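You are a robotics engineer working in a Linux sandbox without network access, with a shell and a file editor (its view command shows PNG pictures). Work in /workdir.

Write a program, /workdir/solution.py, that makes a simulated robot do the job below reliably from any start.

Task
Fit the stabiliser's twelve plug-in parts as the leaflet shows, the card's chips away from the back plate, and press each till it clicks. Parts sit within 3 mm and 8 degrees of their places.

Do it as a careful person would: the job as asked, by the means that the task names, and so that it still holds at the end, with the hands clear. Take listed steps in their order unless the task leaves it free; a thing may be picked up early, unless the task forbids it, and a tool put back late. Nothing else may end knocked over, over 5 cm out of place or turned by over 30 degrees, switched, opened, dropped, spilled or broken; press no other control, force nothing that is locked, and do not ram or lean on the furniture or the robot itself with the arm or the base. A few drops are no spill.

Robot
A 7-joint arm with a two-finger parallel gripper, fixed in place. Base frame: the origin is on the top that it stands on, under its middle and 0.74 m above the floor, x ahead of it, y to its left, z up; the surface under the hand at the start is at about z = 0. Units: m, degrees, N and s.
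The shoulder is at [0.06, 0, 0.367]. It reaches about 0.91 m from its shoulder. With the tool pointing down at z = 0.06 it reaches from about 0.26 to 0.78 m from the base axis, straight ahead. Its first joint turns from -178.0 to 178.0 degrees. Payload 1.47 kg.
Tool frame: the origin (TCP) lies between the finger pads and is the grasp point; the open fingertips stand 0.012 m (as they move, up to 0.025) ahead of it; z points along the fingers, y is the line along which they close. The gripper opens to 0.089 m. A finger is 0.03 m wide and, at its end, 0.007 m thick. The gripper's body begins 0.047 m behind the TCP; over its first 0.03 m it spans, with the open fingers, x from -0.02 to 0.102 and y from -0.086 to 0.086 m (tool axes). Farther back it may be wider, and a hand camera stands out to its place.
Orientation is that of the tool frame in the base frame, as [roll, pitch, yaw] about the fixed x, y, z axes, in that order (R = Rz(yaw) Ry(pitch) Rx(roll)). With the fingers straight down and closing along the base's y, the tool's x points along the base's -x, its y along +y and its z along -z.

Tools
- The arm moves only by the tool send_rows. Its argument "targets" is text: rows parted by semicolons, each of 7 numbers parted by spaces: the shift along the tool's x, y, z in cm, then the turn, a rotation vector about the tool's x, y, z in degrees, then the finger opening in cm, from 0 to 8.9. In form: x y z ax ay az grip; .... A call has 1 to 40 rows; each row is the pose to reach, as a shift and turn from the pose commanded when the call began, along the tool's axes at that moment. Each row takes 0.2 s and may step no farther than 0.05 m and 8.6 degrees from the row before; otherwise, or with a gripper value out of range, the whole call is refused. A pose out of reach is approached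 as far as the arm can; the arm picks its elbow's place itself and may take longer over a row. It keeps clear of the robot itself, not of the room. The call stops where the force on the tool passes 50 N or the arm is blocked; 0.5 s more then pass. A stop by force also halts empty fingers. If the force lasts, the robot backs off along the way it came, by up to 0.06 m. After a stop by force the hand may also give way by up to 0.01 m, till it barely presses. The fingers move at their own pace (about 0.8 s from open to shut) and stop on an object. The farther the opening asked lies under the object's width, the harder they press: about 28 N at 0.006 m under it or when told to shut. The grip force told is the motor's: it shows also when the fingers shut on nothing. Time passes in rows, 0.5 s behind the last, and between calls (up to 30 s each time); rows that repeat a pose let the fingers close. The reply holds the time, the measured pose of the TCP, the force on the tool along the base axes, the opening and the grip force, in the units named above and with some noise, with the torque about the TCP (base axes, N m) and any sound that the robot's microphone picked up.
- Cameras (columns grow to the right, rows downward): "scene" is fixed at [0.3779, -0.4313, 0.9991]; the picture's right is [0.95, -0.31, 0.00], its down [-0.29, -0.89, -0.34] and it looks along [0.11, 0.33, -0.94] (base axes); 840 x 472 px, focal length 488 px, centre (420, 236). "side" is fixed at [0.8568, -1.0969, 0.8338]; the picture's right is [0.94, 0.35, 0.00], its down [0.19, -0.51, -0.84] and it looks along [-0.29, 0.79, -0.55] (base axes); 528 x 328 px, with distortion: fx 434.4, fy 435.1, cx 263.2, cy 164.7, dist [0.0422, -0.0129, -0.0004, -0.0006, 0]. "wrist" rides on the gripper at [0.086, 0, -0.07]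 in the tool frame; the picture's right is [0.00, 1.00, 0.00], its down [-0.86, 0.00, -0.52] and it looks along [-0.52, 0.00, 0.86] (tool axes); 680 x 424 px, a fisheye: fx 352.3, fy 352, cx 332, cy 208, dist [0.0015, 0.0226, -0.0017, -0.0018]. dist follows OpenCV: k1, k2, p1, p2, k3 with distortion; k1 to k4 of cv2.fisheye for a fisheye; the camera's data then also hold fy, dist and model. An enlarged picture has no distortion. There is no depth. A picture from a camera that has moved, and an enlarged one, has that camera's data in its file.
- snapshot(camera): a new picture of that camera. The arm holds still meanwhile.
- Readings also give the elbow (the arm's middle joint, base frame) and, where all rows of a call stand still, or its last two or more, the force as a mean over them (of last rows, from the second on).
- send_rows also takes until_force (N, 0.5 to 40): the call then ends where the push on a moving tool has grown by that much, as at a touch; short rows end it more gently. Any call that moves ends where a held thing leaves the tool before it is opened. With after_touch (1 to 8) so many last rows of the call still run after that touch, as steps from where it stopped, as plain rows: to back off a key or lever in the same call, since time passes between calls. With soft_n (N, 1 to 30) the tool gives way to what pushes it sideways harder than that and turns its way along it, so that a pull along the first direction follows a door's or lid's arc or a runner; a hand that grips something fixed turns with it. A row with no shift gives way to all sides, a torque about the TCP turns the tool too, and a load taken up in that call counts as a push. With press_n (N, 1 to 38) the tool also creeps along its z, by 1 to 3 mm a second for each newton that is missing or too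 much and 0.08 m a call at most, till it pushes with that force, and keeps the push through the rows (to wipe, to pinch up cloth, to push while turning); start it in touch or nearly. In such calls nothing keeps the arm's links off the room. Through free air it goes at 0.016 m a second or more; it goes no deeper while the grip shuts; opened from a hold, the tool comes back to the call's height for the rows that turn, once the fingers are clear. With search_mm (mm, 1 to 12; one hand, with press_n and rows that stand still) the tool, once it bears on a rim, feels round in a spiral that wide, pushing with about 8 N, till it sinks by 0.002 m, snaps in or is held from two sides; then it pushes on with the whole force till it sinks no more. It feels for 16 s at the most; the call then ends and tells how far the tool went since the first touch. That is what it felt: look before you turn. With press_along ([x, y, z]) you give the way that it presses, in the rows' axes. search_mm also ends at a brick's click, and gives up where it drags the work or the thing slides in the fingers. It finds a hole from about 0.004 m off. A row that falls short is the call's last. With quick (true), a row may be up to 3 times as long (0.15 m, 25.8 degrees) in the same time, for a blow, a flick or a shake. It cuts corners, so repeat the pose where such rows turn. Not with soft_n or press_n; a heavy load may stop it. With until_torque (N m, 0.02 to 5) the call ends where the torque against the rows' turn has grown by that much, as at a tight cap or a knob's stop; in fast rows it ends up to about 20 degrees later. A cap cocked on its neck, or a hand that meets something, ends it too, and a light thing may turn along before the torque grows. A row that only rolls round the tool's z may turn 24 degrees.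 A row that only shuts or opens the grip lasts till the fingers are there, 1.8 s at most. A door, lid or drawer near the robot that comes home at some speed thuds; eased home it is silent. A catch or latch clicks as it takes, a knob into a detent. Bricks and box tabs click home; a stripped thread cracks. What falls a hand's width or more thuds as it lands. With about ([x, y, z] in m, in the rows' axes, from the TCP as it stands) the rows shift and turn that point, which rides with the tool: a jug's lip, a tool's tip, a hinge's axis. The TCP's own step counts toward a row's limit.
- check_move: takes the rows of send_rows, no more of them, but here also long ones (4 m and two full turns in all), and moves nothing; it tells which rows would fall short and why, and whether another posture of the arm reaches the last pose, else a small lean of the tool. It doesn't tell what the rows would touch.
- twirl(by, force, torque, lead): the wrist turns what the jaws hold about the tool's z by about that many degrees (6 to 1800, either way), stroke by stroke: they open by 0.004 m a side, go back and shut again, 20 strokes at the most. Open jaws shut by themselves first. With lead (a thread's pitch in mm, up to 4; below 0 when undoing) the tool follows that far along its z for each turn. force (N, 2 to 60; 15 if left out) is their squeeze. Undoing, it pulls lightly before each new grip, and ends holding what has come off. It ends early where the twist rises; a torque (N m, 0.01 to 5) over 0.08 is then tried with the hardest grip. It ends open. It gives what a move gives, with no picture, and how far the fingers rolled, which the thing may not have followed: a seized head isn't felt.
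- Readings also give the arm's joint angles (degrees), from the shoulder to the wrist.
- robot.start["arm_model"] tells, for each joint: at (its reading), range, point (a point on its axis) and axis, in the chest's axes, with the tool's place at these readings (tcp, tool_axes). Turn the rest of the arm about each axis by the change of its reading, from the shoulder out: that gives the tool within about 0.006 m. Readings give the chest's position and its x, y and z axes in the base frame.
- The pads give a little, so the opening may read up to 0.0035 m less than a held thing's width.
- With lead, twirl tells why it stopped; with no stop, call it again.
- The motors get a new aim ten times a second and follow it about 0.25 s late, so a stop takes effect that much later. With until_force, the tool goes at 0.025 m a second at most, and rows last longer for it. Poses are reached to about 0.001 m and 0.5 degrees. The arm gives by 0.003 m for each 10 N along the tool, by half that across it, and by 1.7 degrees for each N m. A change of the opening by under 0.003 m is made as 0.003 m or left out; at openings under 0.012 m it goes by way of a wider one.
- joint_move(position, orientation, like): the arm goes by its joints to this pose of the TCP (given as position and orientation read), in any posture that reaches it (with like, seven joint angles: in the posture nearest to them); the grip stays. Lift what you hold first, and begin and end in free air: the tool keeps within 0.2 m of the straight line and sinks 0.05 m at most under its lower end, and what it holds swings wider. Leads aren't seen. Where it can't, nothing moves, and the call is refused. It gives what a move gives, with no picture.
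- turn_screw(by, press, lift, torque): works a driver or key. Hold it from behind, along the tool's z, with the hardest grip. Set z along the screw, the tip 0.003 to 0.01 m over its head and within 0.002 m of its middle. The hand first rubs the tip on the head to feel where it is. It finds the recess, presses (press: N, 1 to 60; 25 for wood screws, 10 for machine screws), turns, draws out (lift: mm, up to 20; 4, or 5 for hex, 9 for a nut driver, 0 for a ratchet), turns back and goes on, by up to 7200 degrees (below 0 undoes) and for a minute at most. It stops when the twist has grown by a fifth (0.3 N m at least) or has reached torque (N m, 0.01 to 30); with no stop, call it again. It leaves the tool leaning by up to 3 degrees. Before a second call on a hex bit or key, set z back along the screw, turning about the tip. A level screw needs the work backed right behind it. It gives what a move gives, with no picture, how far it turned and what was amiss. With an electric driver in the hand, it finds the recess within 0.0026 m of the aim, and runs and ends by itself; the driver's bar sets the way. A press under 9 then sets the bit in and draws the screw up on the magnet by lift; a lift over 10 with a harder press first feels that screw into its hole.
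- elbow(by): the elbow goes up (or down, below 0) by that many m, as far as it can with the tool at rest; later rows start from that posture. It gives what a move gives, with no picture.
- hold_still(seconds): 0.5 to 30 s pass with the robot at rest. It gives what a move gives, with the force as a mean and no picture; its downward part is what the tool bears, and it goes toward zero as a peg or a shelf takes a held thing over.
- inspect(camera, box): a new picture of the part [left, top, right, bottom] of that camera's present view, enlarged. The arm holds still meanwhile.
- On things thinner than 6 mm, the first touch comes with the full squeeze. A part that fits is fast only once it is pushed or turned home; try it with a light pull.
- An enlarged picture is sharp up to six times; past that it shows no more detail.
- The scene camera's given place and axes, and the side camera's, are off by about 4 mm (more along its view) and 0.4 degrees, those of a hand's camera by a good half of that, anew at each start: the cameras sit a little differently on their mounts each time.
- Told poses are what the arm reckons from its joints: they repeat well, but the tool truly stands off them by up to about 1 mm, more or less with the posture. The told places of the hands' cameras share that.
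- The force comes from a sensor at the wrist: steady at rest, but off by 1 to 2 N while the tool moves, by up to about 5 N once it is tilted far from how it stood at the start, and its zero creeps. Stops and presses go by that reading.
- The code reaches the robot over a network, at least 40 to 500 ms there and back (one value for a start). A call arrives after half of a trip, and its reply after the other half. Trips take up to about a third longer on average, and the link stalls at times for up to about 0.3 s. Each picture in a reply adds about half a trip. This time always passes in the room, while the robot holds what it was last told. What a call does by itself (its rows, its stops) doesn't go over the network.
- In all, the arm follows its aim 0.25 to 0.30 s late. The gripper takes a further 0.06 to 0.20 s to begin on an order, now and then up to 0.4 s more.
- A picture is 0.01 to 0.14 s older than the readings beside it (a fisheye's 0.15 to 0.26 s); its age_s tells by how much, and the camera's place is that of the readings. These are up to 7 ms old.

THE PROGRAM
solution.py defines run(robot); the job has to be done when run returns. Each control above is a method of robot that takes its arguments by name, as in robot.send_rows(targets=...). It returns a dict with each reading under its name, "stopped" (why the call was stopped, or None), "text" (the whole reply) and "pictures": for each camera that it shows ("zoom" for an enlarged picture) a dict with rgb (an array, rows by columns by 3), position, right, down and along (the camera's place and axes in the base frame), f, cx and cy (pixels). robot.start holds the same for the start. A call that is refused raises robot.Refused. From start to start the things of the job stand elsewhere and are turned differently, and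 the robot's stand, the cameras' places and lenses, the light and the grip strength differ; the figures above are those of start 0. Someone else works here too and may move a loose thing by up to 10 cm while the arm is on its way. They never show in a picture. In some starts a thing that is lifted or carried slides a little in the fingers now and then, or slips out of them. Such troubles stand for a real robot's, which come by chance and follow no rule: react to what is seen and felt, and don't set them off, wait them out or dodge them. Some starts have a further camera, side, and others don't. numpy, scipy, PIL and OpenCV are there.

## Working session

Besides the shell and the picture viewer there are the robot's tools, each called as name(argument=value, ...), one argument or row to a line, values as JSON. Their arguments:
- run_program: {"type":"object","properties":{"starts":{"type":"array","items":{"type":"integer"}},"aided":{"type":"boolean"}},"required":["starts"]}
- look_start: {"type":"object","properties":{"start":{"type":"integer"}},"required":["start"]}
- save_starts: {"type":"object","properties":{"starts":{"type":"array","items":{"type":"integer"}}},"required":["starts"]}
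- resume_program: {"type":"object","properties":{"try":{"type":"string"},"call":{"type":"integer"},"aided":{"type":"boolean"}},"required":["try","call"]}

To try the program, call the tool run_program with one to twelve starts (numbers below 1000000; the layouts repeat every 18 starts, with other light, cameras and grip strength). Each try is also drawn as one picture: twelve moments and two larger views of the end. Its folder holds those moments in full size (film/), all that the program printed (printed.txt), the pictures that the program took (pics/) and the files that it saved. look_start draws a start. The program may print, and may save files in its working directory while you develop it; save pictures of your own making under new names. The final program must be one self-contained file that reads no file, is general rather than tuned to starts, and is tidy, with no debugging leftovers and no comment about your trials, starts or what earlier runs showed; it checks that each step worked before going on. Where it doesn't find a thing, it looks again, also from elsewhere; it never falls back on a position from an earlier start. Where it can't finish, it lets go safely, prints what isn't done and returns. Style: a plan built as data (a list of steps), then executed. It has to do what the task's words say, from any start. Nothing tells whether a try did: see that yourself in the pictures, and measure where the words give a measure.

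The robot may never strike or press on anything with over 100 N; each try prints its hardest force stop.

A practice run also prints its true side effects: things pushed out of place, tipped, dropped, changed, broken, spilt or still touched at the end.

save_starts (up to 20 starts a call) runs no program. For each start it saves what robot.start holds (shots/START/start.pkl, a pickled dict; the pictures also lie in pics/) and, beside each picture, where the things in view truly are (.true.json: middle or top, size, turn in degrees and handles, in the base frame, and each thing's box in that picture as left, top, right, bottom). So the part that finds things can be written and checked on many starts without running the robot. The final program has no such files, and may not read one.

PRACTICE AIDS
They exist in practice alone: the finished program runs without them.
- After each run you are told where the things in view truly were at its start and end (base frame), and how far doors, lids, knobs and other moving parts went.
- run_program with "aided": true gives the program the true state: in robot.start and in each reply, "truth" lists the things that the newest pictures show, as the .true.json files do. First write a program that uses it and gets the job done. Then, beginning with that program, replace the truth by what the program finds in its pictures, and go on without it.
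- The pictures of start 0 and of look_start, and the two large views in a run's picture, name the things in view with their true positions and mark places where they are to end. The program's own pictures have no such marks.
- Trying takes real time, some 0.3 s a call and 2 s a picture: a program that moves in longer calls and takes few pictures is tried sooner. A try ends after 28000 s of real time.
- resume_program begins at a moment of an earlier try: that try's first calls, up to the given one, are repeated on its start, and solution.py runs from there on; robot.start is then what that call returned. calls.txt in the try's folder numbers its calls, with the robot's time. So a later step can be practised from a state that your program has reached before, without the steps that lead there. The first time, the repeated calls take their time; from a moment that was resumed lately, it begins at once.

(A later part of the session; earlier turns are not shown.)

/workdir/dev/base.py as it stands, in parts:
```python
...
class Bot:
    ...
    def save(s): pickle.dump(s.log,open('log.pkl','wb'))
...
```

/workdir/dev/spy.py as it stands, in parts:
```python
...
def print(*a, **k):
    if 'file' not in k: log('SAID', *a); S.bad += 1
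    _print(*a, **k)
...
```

View /workdir/dev/out.png

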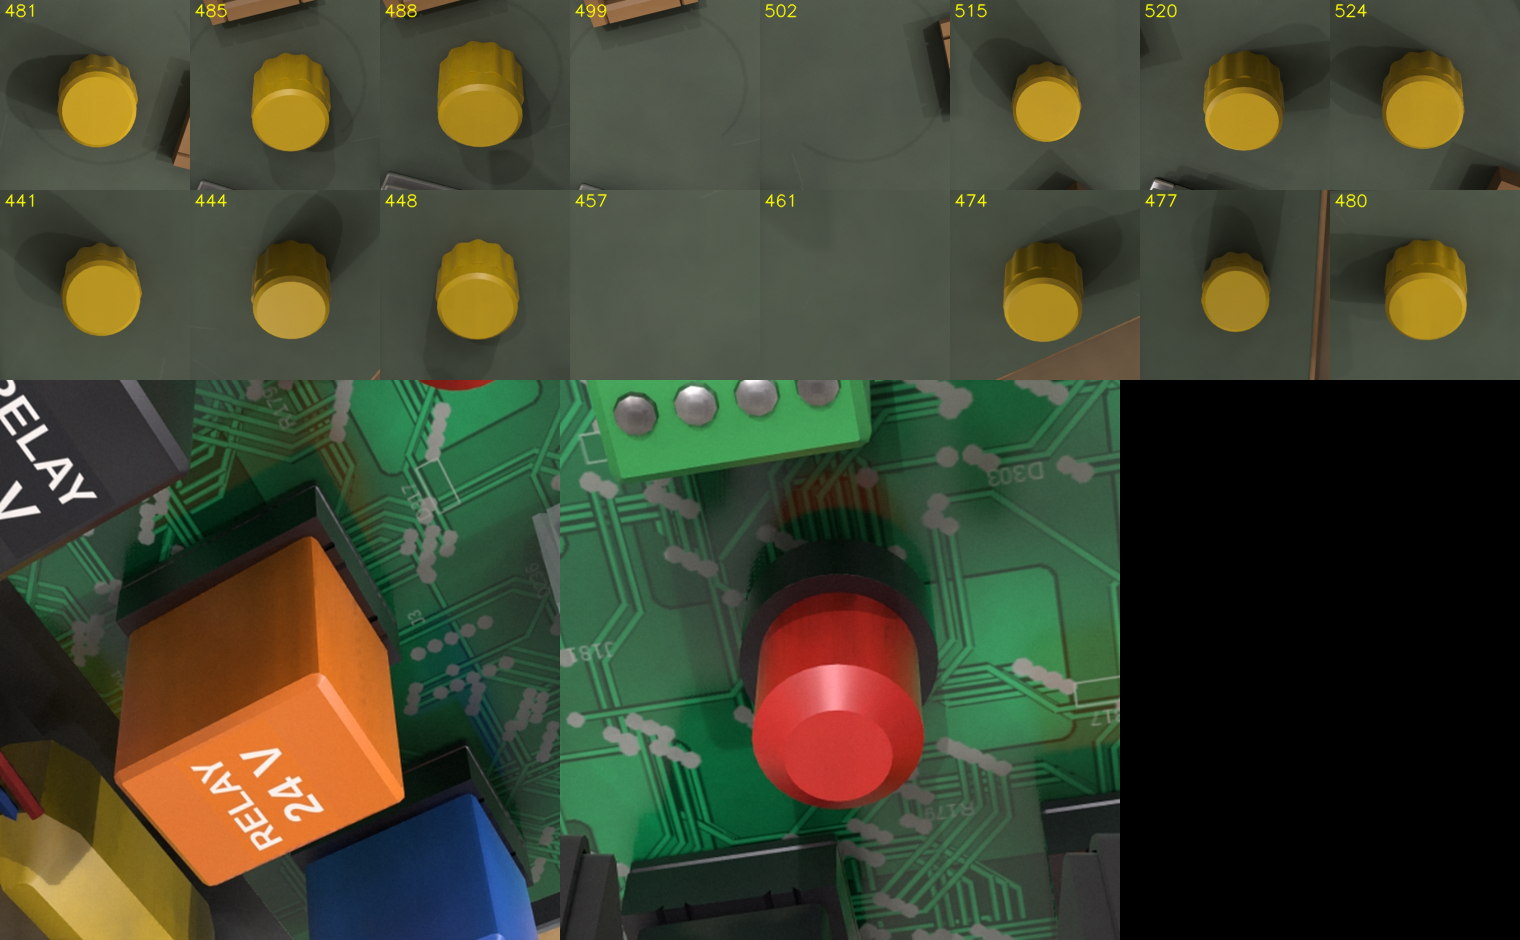

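```bash
cd /workdir && python3 - <<'EOF'
import glob,cv2,re,numpy as np
d='/workdir/runs/060_start273'
F=sorted(glob.glob(d+'/pics/*_zoom.png'),key=lambda f:int(re.findall(r'(\d+)_zoom',f)[0]))
d2='/workdir/runs/060_start276'
G=sorted(glob.glob(d2+'/pics/*_zoom.png'),key=lambda f:int(re.findall(r'(\d+)_zoom',f)[0]))
G=[f for f in G if 680 not in cv2.imread(f).shape][-1]
b=[cv2.imread(f) for f in (F[-2],G)]
cv2.imwrite('dev/out.png',np.hstack([cv2.resize(x,(int(x.shape[1]*700/x.shape[0]),700)) for x in b]))
EOF
```

```text
(no output)
```

View /workdir/dev/out.png

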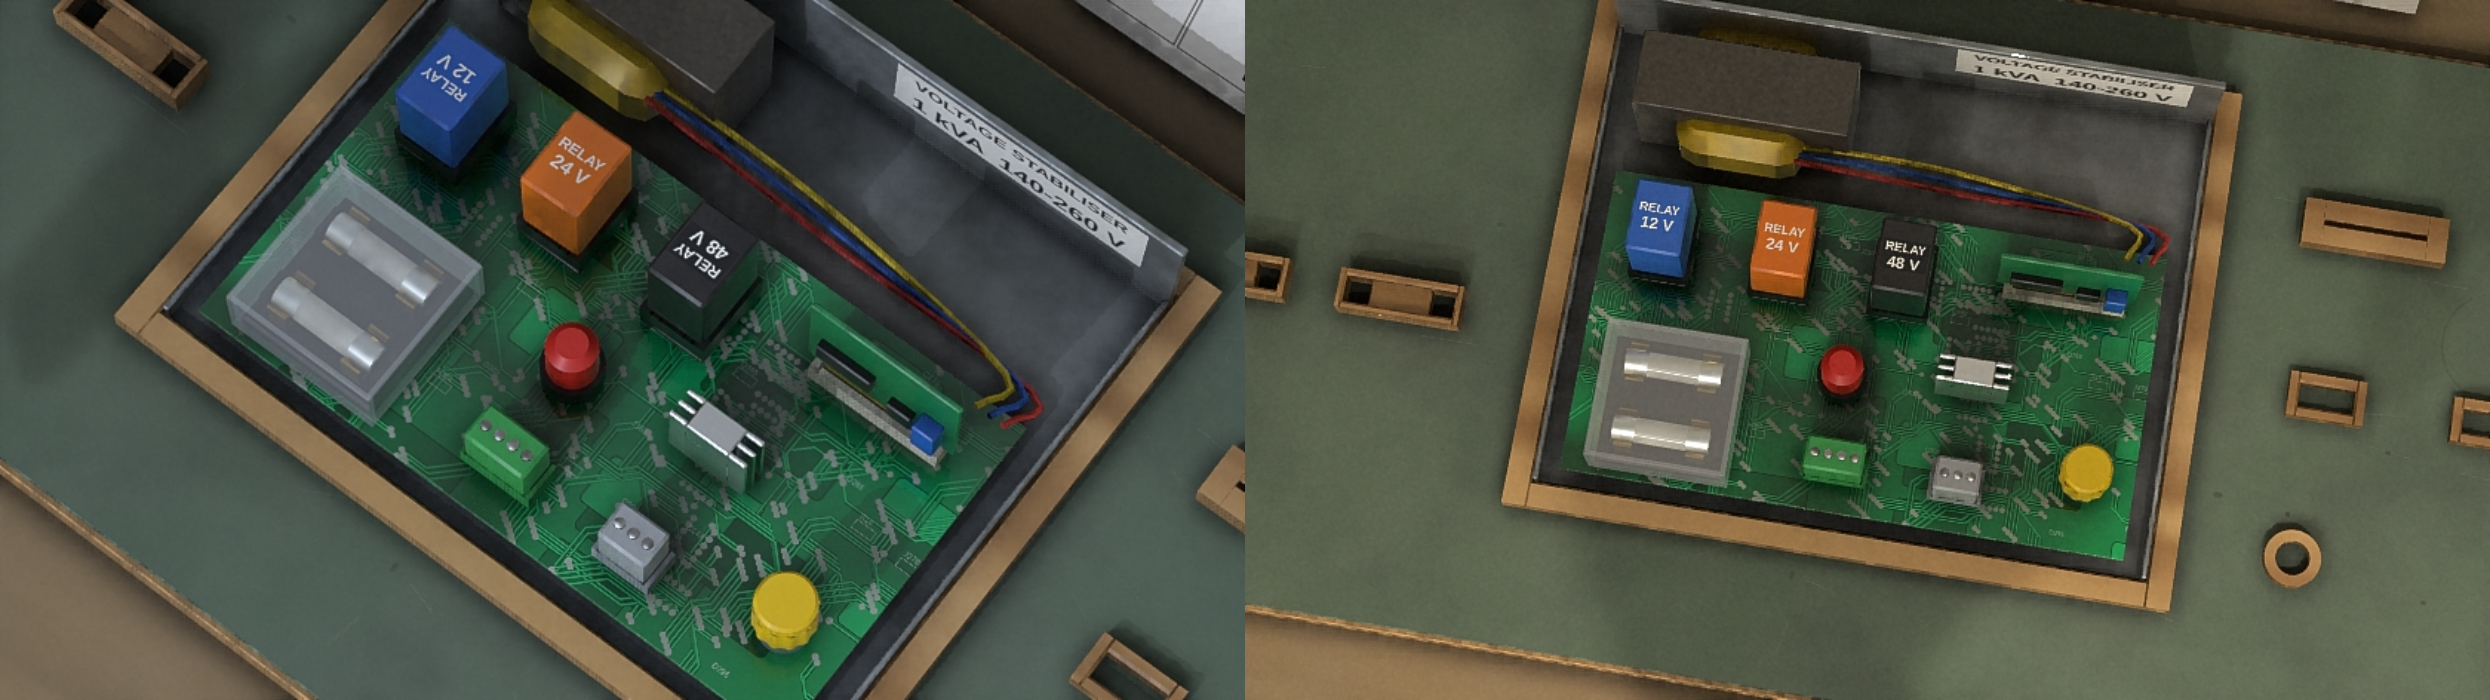

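```bash
cd /workdir && ls runs | head -12 && ls runs/001*/pics | head -30; ls *.md notes* 2>/dev/null
```

```text
002_start0
004_start0
005_start26
006_start2
007_start2
008_start0
008_start6
009_start1
009_start3
009_start4
009_start7
009_start8
NOTES.mdls: cannot access 'runs/001*/pics': No such file or directory
```

```bash
cd /workdir && md5sum solution.py runs/060_start276/solution.py && wc -l solution.py
```

```text
8b74b364edbaee49d6b9ce18d6e3b432  solution.py
8b74b364edbaee49d6b9ce18d6e3b432  runs/060_start276/solution.py
2254 solution.py
```

```bash
cd /workdir && ls runs | tail -20 && ls runs/002_start0/pics runs/004_start0/pics | head -100
```

```text
054_start263
054_start264
058_start263
058_start423
058_start424
058_start439
058_start441
058_start453
059_start265
059_start266
059_start267
059_start268
059_start269
059_start270
060_start271
060_start272
060_start273
060_start274
060_start275
060_start276
runs/002_start0/pics:
000_scene.json
000_scene.png
000_side.json
000_side.png
000_wrist.json
000_wrist.png
001_zoom.json
001_zoom.png
002_zoom.json
002_zoom.png
003_zoom.json
003_zoom.png
004_zoom.json
004_zoom.png
005_zoom.json
005_zoom.png
006_zoom.json
006_zoom.png
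007_zoom.json
007_zoom.png
008_zoom.json
008_zoom.png
009_zoom.json
009_zoom.png
010_zoom.json
010_zoom.png
011_zoom.json
011_zoom.png
012_zoom.json
012_zoom.png
013_zoom.json
013_zoom.png
014_zoom.json
014_zoom.png
015_zoom.json
015_zoom.png
016_zoom.json
016_zoom.png

runs/004_start0/pics:
000_scene.json
000_scene.png
000_side.json
000_side.png
000_wrist.json
000_wrist.png
005_wrist.json
005_wrist.png
006_zoom.json
006_zoom.png
010_wrist.json
010_wrist.png
011_zoom.json
011_zoom.png
014_wrist.json
014_wrist.png
015_zoom.json
015_zoom.png
019_wrist.json
019_wrist.png
020_zoom.json
020_zoom.png
023_wrist.json
023_wrist.png
024_zoom.json
024_zoom.png
028_wrist.json
028_wrist.png
029_zoom.json
029_zoom.png
032_wrist.json
032_wrist.png
033_zoom.json
033_zoom.png
038_zoom.json
038_zoom.png
041_zoom.json
041_zoom.png
045_zoom.json
045_zoom.png
048_zoom.json
048_zoom.png
049_zoom.json
049_zoom.png
053_zoom.json
053_zoom.png
056_zoom.json
056_zoom.png
060_zoom.json
060_zoom.png
063_zoom.json
063_zoom.png
064_zoom.json
064_zoom.png
```

```bash
cd /workdir && python3 - <<'E'
from PIL import Image, ImageDraw
import glob
fs=sorted(glob.glob('runs/004_start0/pics/*_zoom.png'))
W,H=400,260
cols=5
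rows=(len(fs)+cols-1)//cols
im=Image.new('RGB',(W*cols,H*rows))
d=ImageDraw.Draw(im)
for i,f in enumerate(fs):
    a=Image.open(f).convert('RGB'); a.thumbnail((W,H))
    im.paste(a,((i%cols)*W,(i//cols)*H))
    d.text(((i%cols)*W+4,(i//cols)*H+4),f.split('/')[-1],fill=(255,0,0))
im.save('dev/out_leaf.png')
print(im.size)
E
ls runs/005_start26/pics | head -80
```

```text
(2000, 1040)
000_scene.json
000_scene.png
000_side.json
000_side.png
000_wrist.json
000_wrist.png
005_wrist.json
005_wrist.png
006_zoom.json
006_zoom.png
008_zoom.json
008_zoom.png
010_zoom.json
010_zoom.png
012_zoom.json
012_zoom.png
014_zoom.json
014_zoom.png
017_zoom.json
017_zoom.png
019_zoom.json
019_zoom.png
024_wrist.json
024_wrist.png
025_zoom.json
025_zoom.png
027_zoom.json
027_zoom.png
029_zoom.json
029_zoom.png
031_zoom.json
031_zoom.png
034_zoom.json
034_zoom.png
036_zoom.json
036_zoom.png
038_zoom.json
038_zoom.png
043_wrist.json
043_wrist.png
044_zoom.json
044_zoom.png
046_zoom.json
046_zoom.png
048_zoom.json
048_zoom.png
050_zoom.json
050_zoom.png
052_zoom.json
052_zoom.png
055_zoom.json
055_zoom.png
057_zoom.json
057_zoom.png
062_wrist.json
062_wrist.png
063_zoom.json
063_zoom.png
065_zoom.json
065_zoom.png
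067_zoom.json
067_zoom.png
069_zoom.json
069_zoom.png
071_zoom.json
071_zoom.png
074_zoom.json
074_zoom.png
076_zoom.json
076_zoom.png
080_wrist.json
080_wrist.png
081_zoom.json
081_zoom.png
083_zoom.json
083_zoom.png
086_zoom.json
086_zoom.png
088_zoom.json
088_zoom.png
```

View /workdir/dev/out_leaf.png

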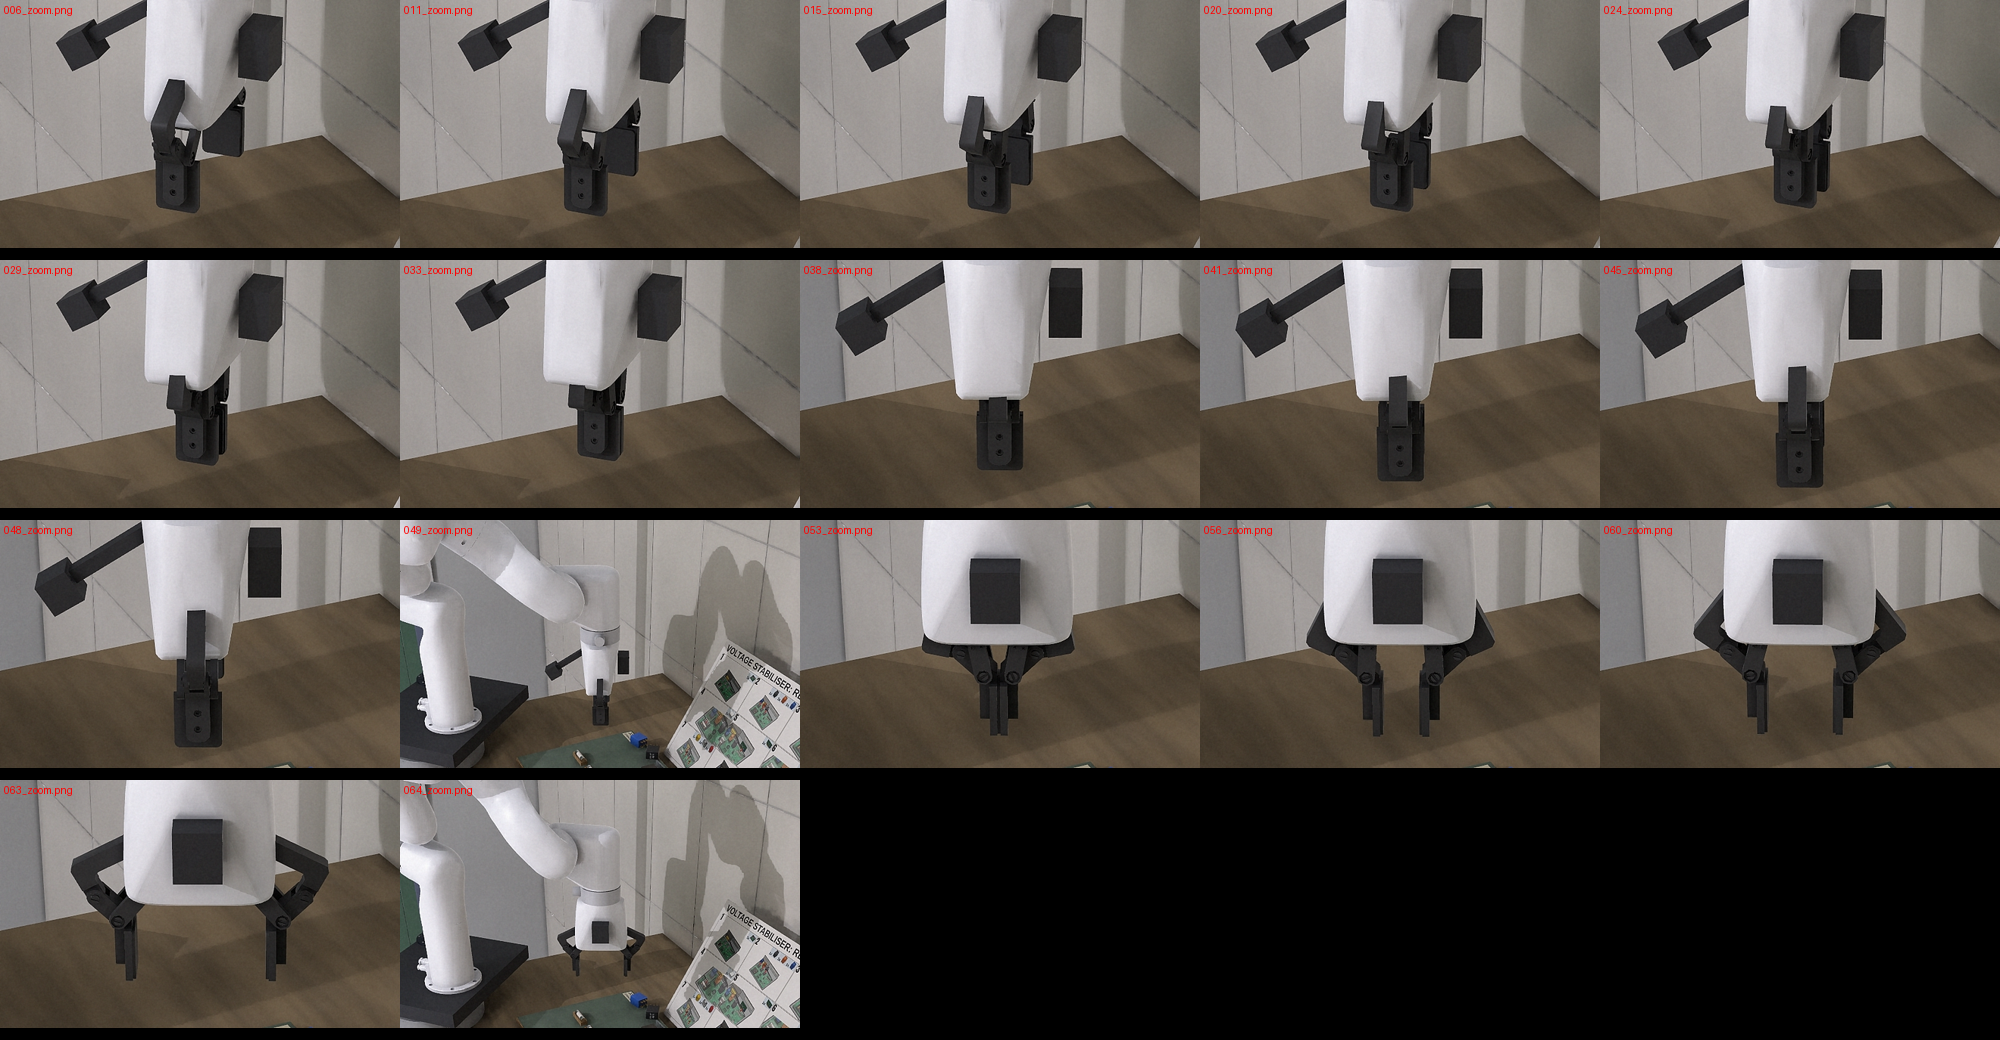

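```bash
cd /workdir && python3 - <<'E'
from PIL import Image, ImageDraw
import glob
fs=sorted(glob.glob('runs/005_start26/pics/*_zoom.png'))
W,H=280,180
cols=7
rows=(len(fs)+cols-1)//cols
im=Image.new('RGB',(W*cols,H*rows))
d=ImageDraw.Draw(im)
for i,f in enumerate(fs):
    a=Image.open(f).convert('RGB'); a.thumbnail((W,H))
    im.paste(a,((i%cols)*W,(i//cols)*H))
    d.text(((i%cols)*W+4,(i//cols)*H+4),f.split('/')[-1],fill=(255,0,0))
im.save('dev/out_leaf.png')
print(im.size,len(fs))
E
```

```text
(1960, 2340) 90
```

View /workdir/dev/out_leaf.png

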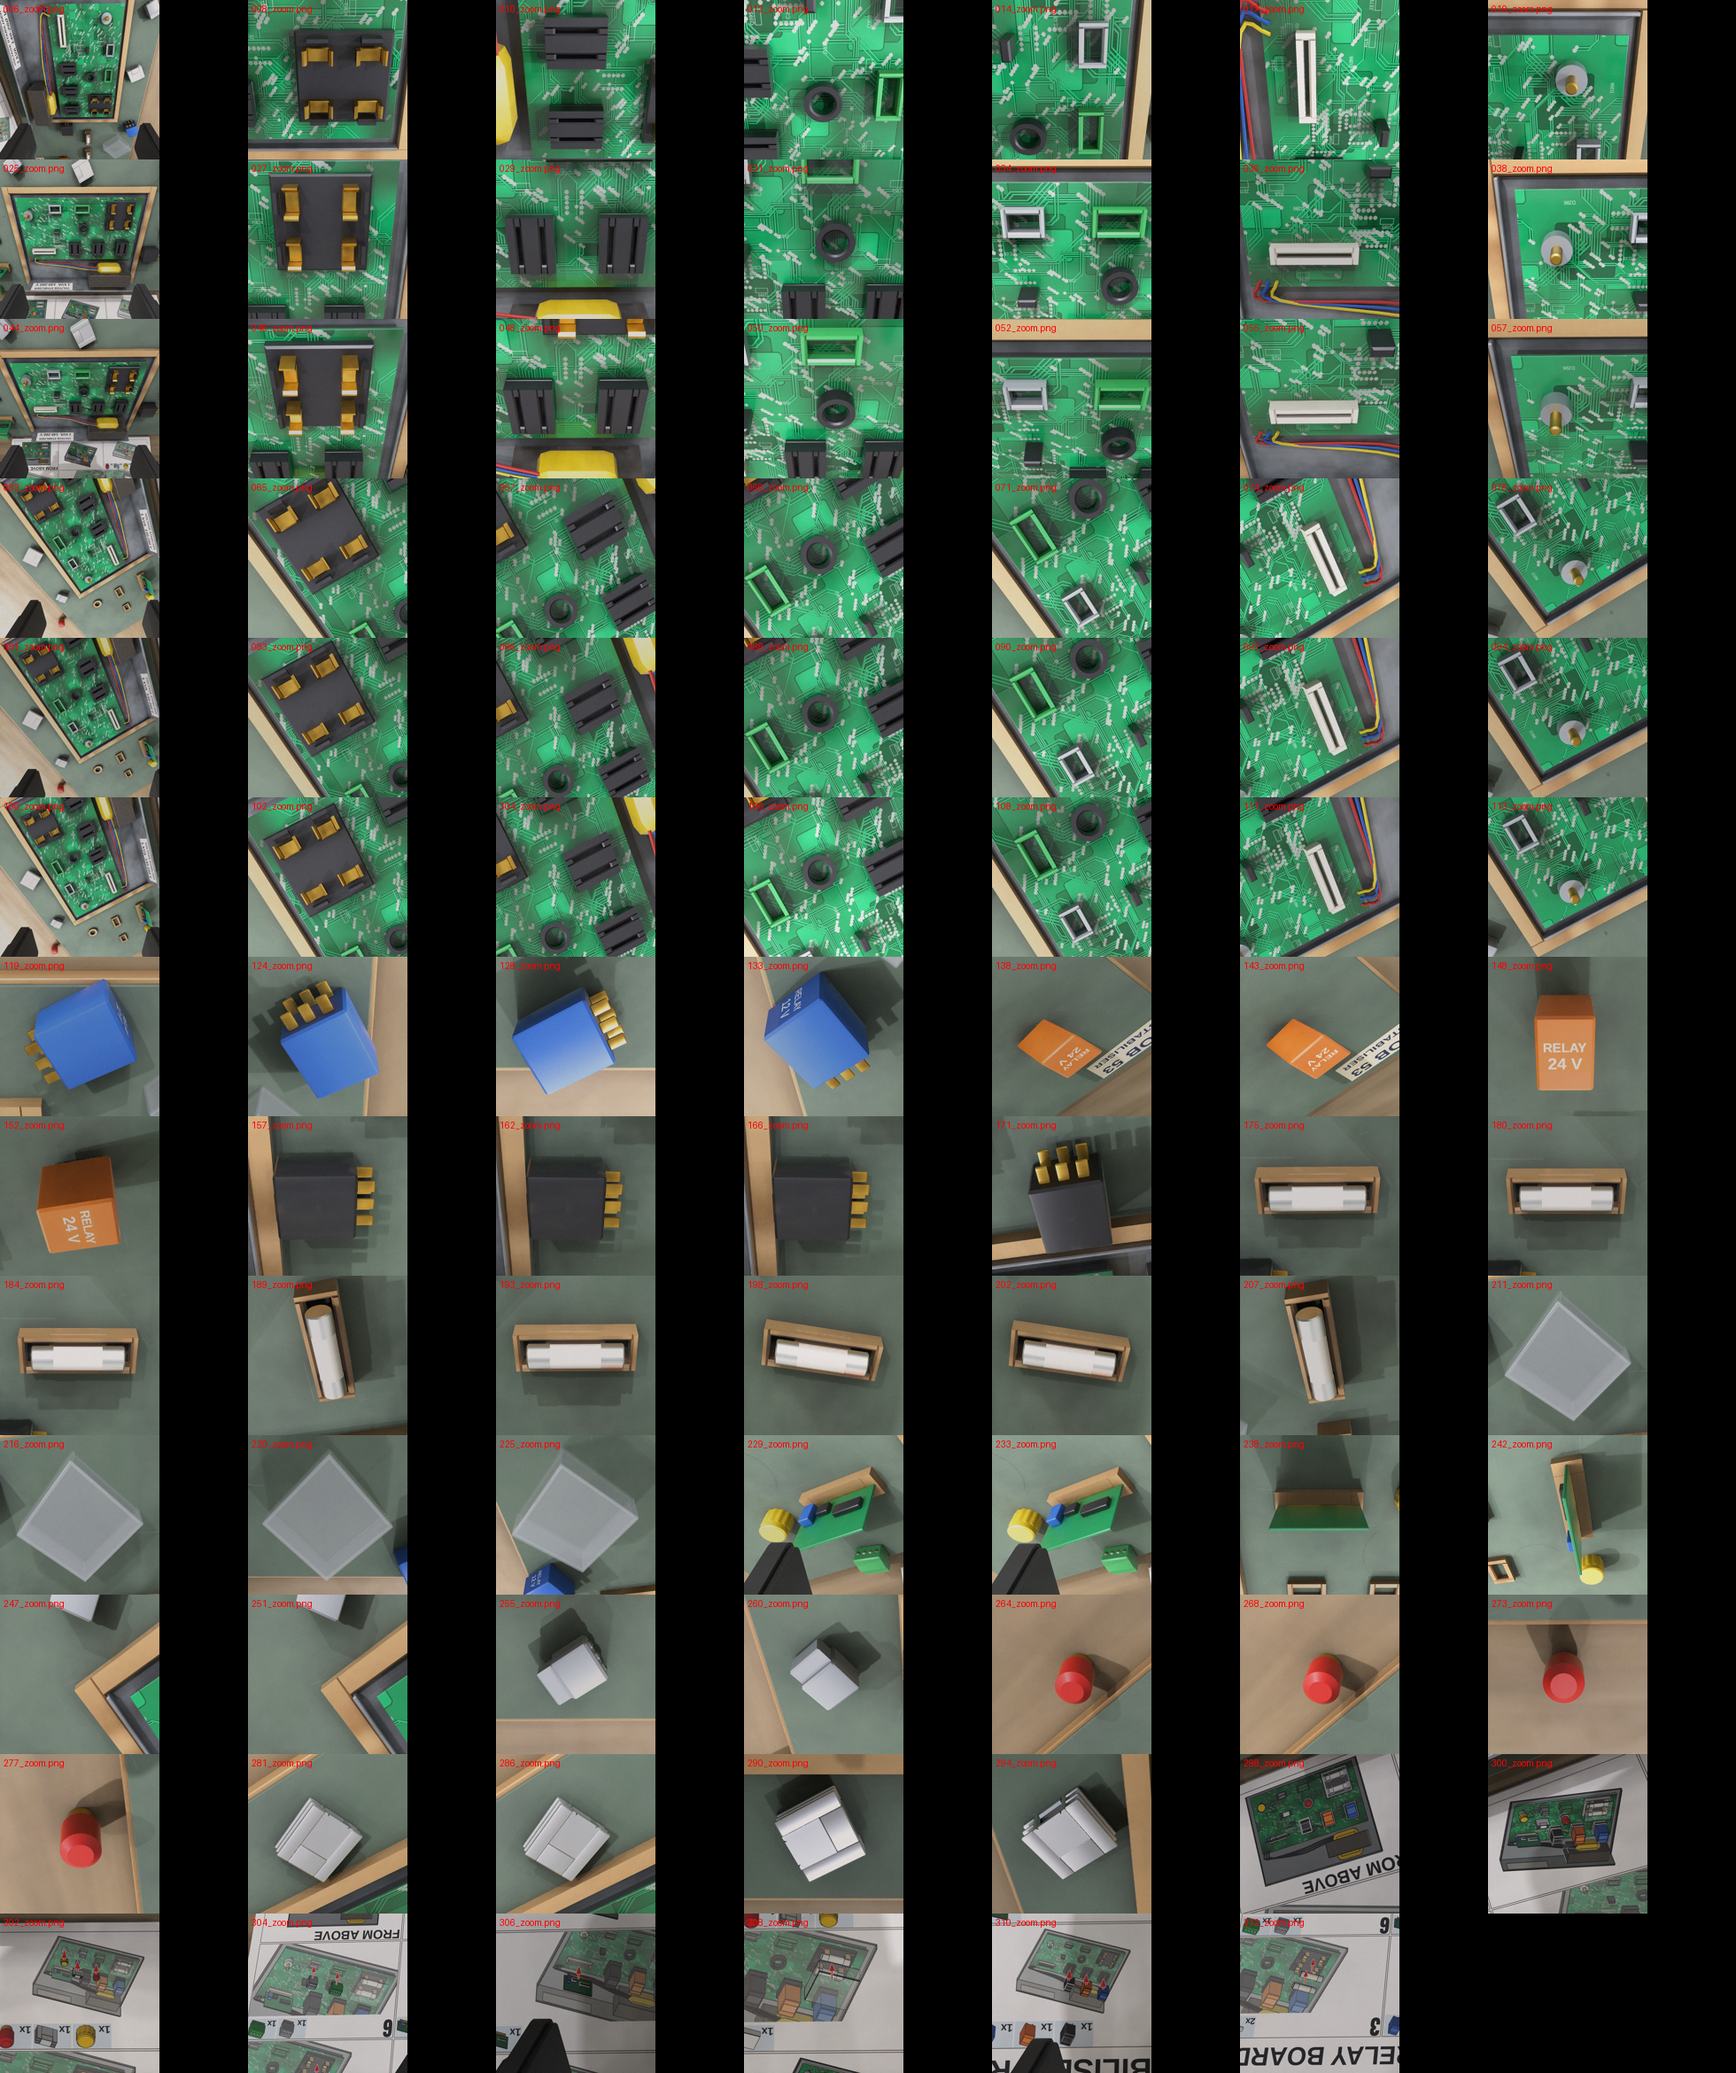

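```bash
cd /workdir && python3 - <<'E'
from PIL import Image
fs=['runs/005_start26/pics/%d_zoom.png'%k for k in (298,300)]
ims=[Image.open(f).convert('RGB').rotate(180) for f in fs]
print([a.size for a in ims])
ims=[a.resize((950,950),Image.LANCZOS) for a in ims]
im=Image.new('RGB',(1900,950))
for i,a in enumerate(ims): im.paste(a,(950*i,0))
im.save('dev/out_leaf.png')
E
```

```text
[(680, 680), (680, 680)]
```

View /workdir/dev/out_leaf.png

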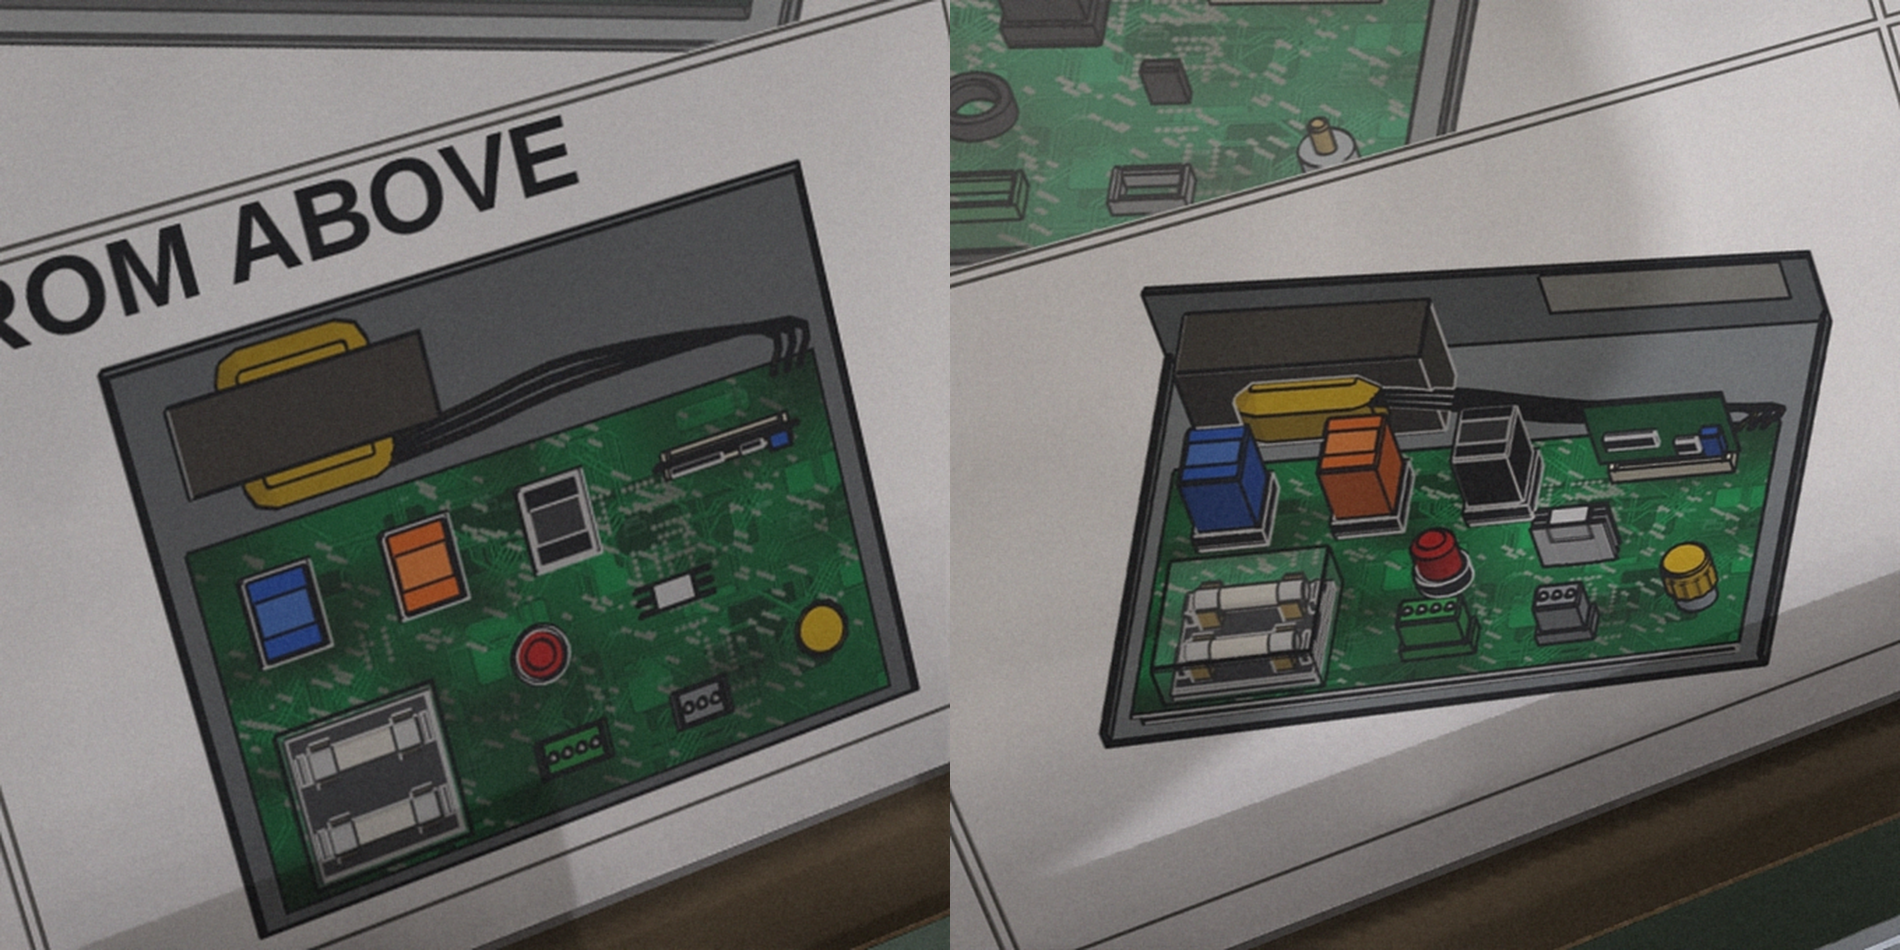

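```bash
cd /workdir && python3 -m py_compile solution.py && echo compiled && grep -nE "^(import|from) " solution.py; echo "--- file access / debug:"; grep -nE "open\(|pickle|imwrite|imread|np\.load|np\.save|truth|TODO|DEBUG|debug" solution.py; echo "--- mentions of trials:"; grep -niE "start [0-9]|trial|practice|earlier run|run [0-9]" solution.py; echo "--- prints:"; grep -n "print(" solution.py; echo "--- tail:"; tail -60 solution.py; md5sum solution.py; ls /tmp/bash_jobs.$UID 2>/dev/null | wc -l; ps aux --sort=-%cpu | head -5
```

```text
compiled
5:import contextlib
6:import functools
7:import itertools
8:from dataclasses import dataclass, field, replace
10:import cv2
11:import numpy as np
12:from scipy.ndimage import gaussian_filter1d
13:from scipy.spatial import ConvexHull
14:from scipy.spatial.transform import Rotation
--- file access / debug:
--- mentions of trials:
1004:            trials = middles[:, None] @ np.array([twist(m * sizes) for m in moves]) @ (inv(middles) @ poses)[:, None]
1005:            gains = self.covered(trials.reshape(-1, 4, 4)).reshape(len(poses), -1)
1006:            poses = trials[np.arange(len(poses)), gains.argmax(1)]
--- prints:
2076:                print(f"{part.name}: {trouble}")
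2249:            print(f"Could not {name}: {trouble}.")
2250:            print("Not done:", "; ".join(name for name, _ in plan[number:]))
2254:    print("All twelve parts are fitted.")
--- tail:

    def confirm(self, part):
        part.pose = self.bench.chassis @ part.seat
        if not self.eyes.seated(part):
            raise Trouble("it is not seen in its place")
        self.bench.set_fitted(part, True)

    def let_go(self, part):
        """After trouble: put down what the fingers still hold, and draw them back."""
        hand = self.hand
        if self.held is not None and hand.opening > 0.6:
            with contextlib.suppress(Trouble):
                hand.line(shift(z=25) @ hand.aim, pace=6)
                attitudes = [turn(Z, yaw) @ pose((hand.pose @ self.held)[:3, :3]) for yaw in range(0, 360, 30)]
                targets = self.planner.set_down(part, attitudes)
                effort = self.eyes.effort(shift(z=80) @ targets @ inv(self.held), self.bench.room())
                return self.put_down(part, targets[effort.argmin()], hand.opening + 12)
        with contextlib.suppress(Trouble):
            if self.held is not None and hand.opening > 0.6:
                hand.line(shift(z=-hand.aim[2, 3]) @ hand.aim, pace=4, until_force=3)
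                self.release(part, hand.opening + 6)
        self.held = None
        with contextlib.suppress(Trouble):
            hand.fingers(hand.opening + 6)
            hand.line(over(hand.aim, max(110 - hand.aim[2, 3], 10)), pace=10)

    def check(self):
        """See that every part still sits in its place, and fit again any that does not."""
        for part in self.eyes.missing():
            self.fit(part)


# --------------------------------------------------------------------------- the job


def make_plan(fitter, parts):
    """The job as a list of steps: what each is called, and the action that does it."""
    return [
        ("find the stabiliser", fitter.eyes.calibrate),
        ("look over the loose parts", fitter.eyes.survey),
        *((f"fit the {part.name}", functools.partial(fitter.fit, part)) for part in parts),
        ("check the finished board", fitter.check),
        ("take the hand clear", fitter.eyes.park),
    ]


def run(robot):
    parts = leaflet_parts()
    fitter = Fitter(robot, parts)
    plan = make_plan(fitter, parts)
    for number, (name, action) in enumerate(plan):
        try:
            action()
        except (Trouble, robot.Refused) as trouble:
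            print(f"Could not {name}: {trouble}.")
            print("Not done:", "; ".join(name for name, _ in plan[number:]))
            with contextlib.suppress(Trouble, robot.Refused):
                fitter.hand.line(shift(z=max(250 - fitter.hand.aim[2, 3], 0)) @ fitter.hand.aim)
            return
    print("All twelve parts are fitted.")
8b74b364edbaee49d6b9ce18d6e3b432  solution.py
2
USER       PID %CPU %MEM    VSZ   RSS TTY      STAT START   TIME COMMAND
root         1  0.6  0.3  67768 15220 ?        S<Ll Dec25   7:57 /process_api --firecracker-init --addr 0.0.0.0:2024 --max-ws-buffer-size 32768 --block-local-connections --log-vsock-port 5002 --control-vsock-port 5001 --listen-vsock-port 2024 --tcp-readiness-only --auth-required
root     12627  0.3  0.0      0     0 ?        I    08:09   0:46 [kdamond.0]
root     15871  0.0  0.0      0     0 ?        I    11:41   0:00 [kworker/1:1-cgroup_free]
```

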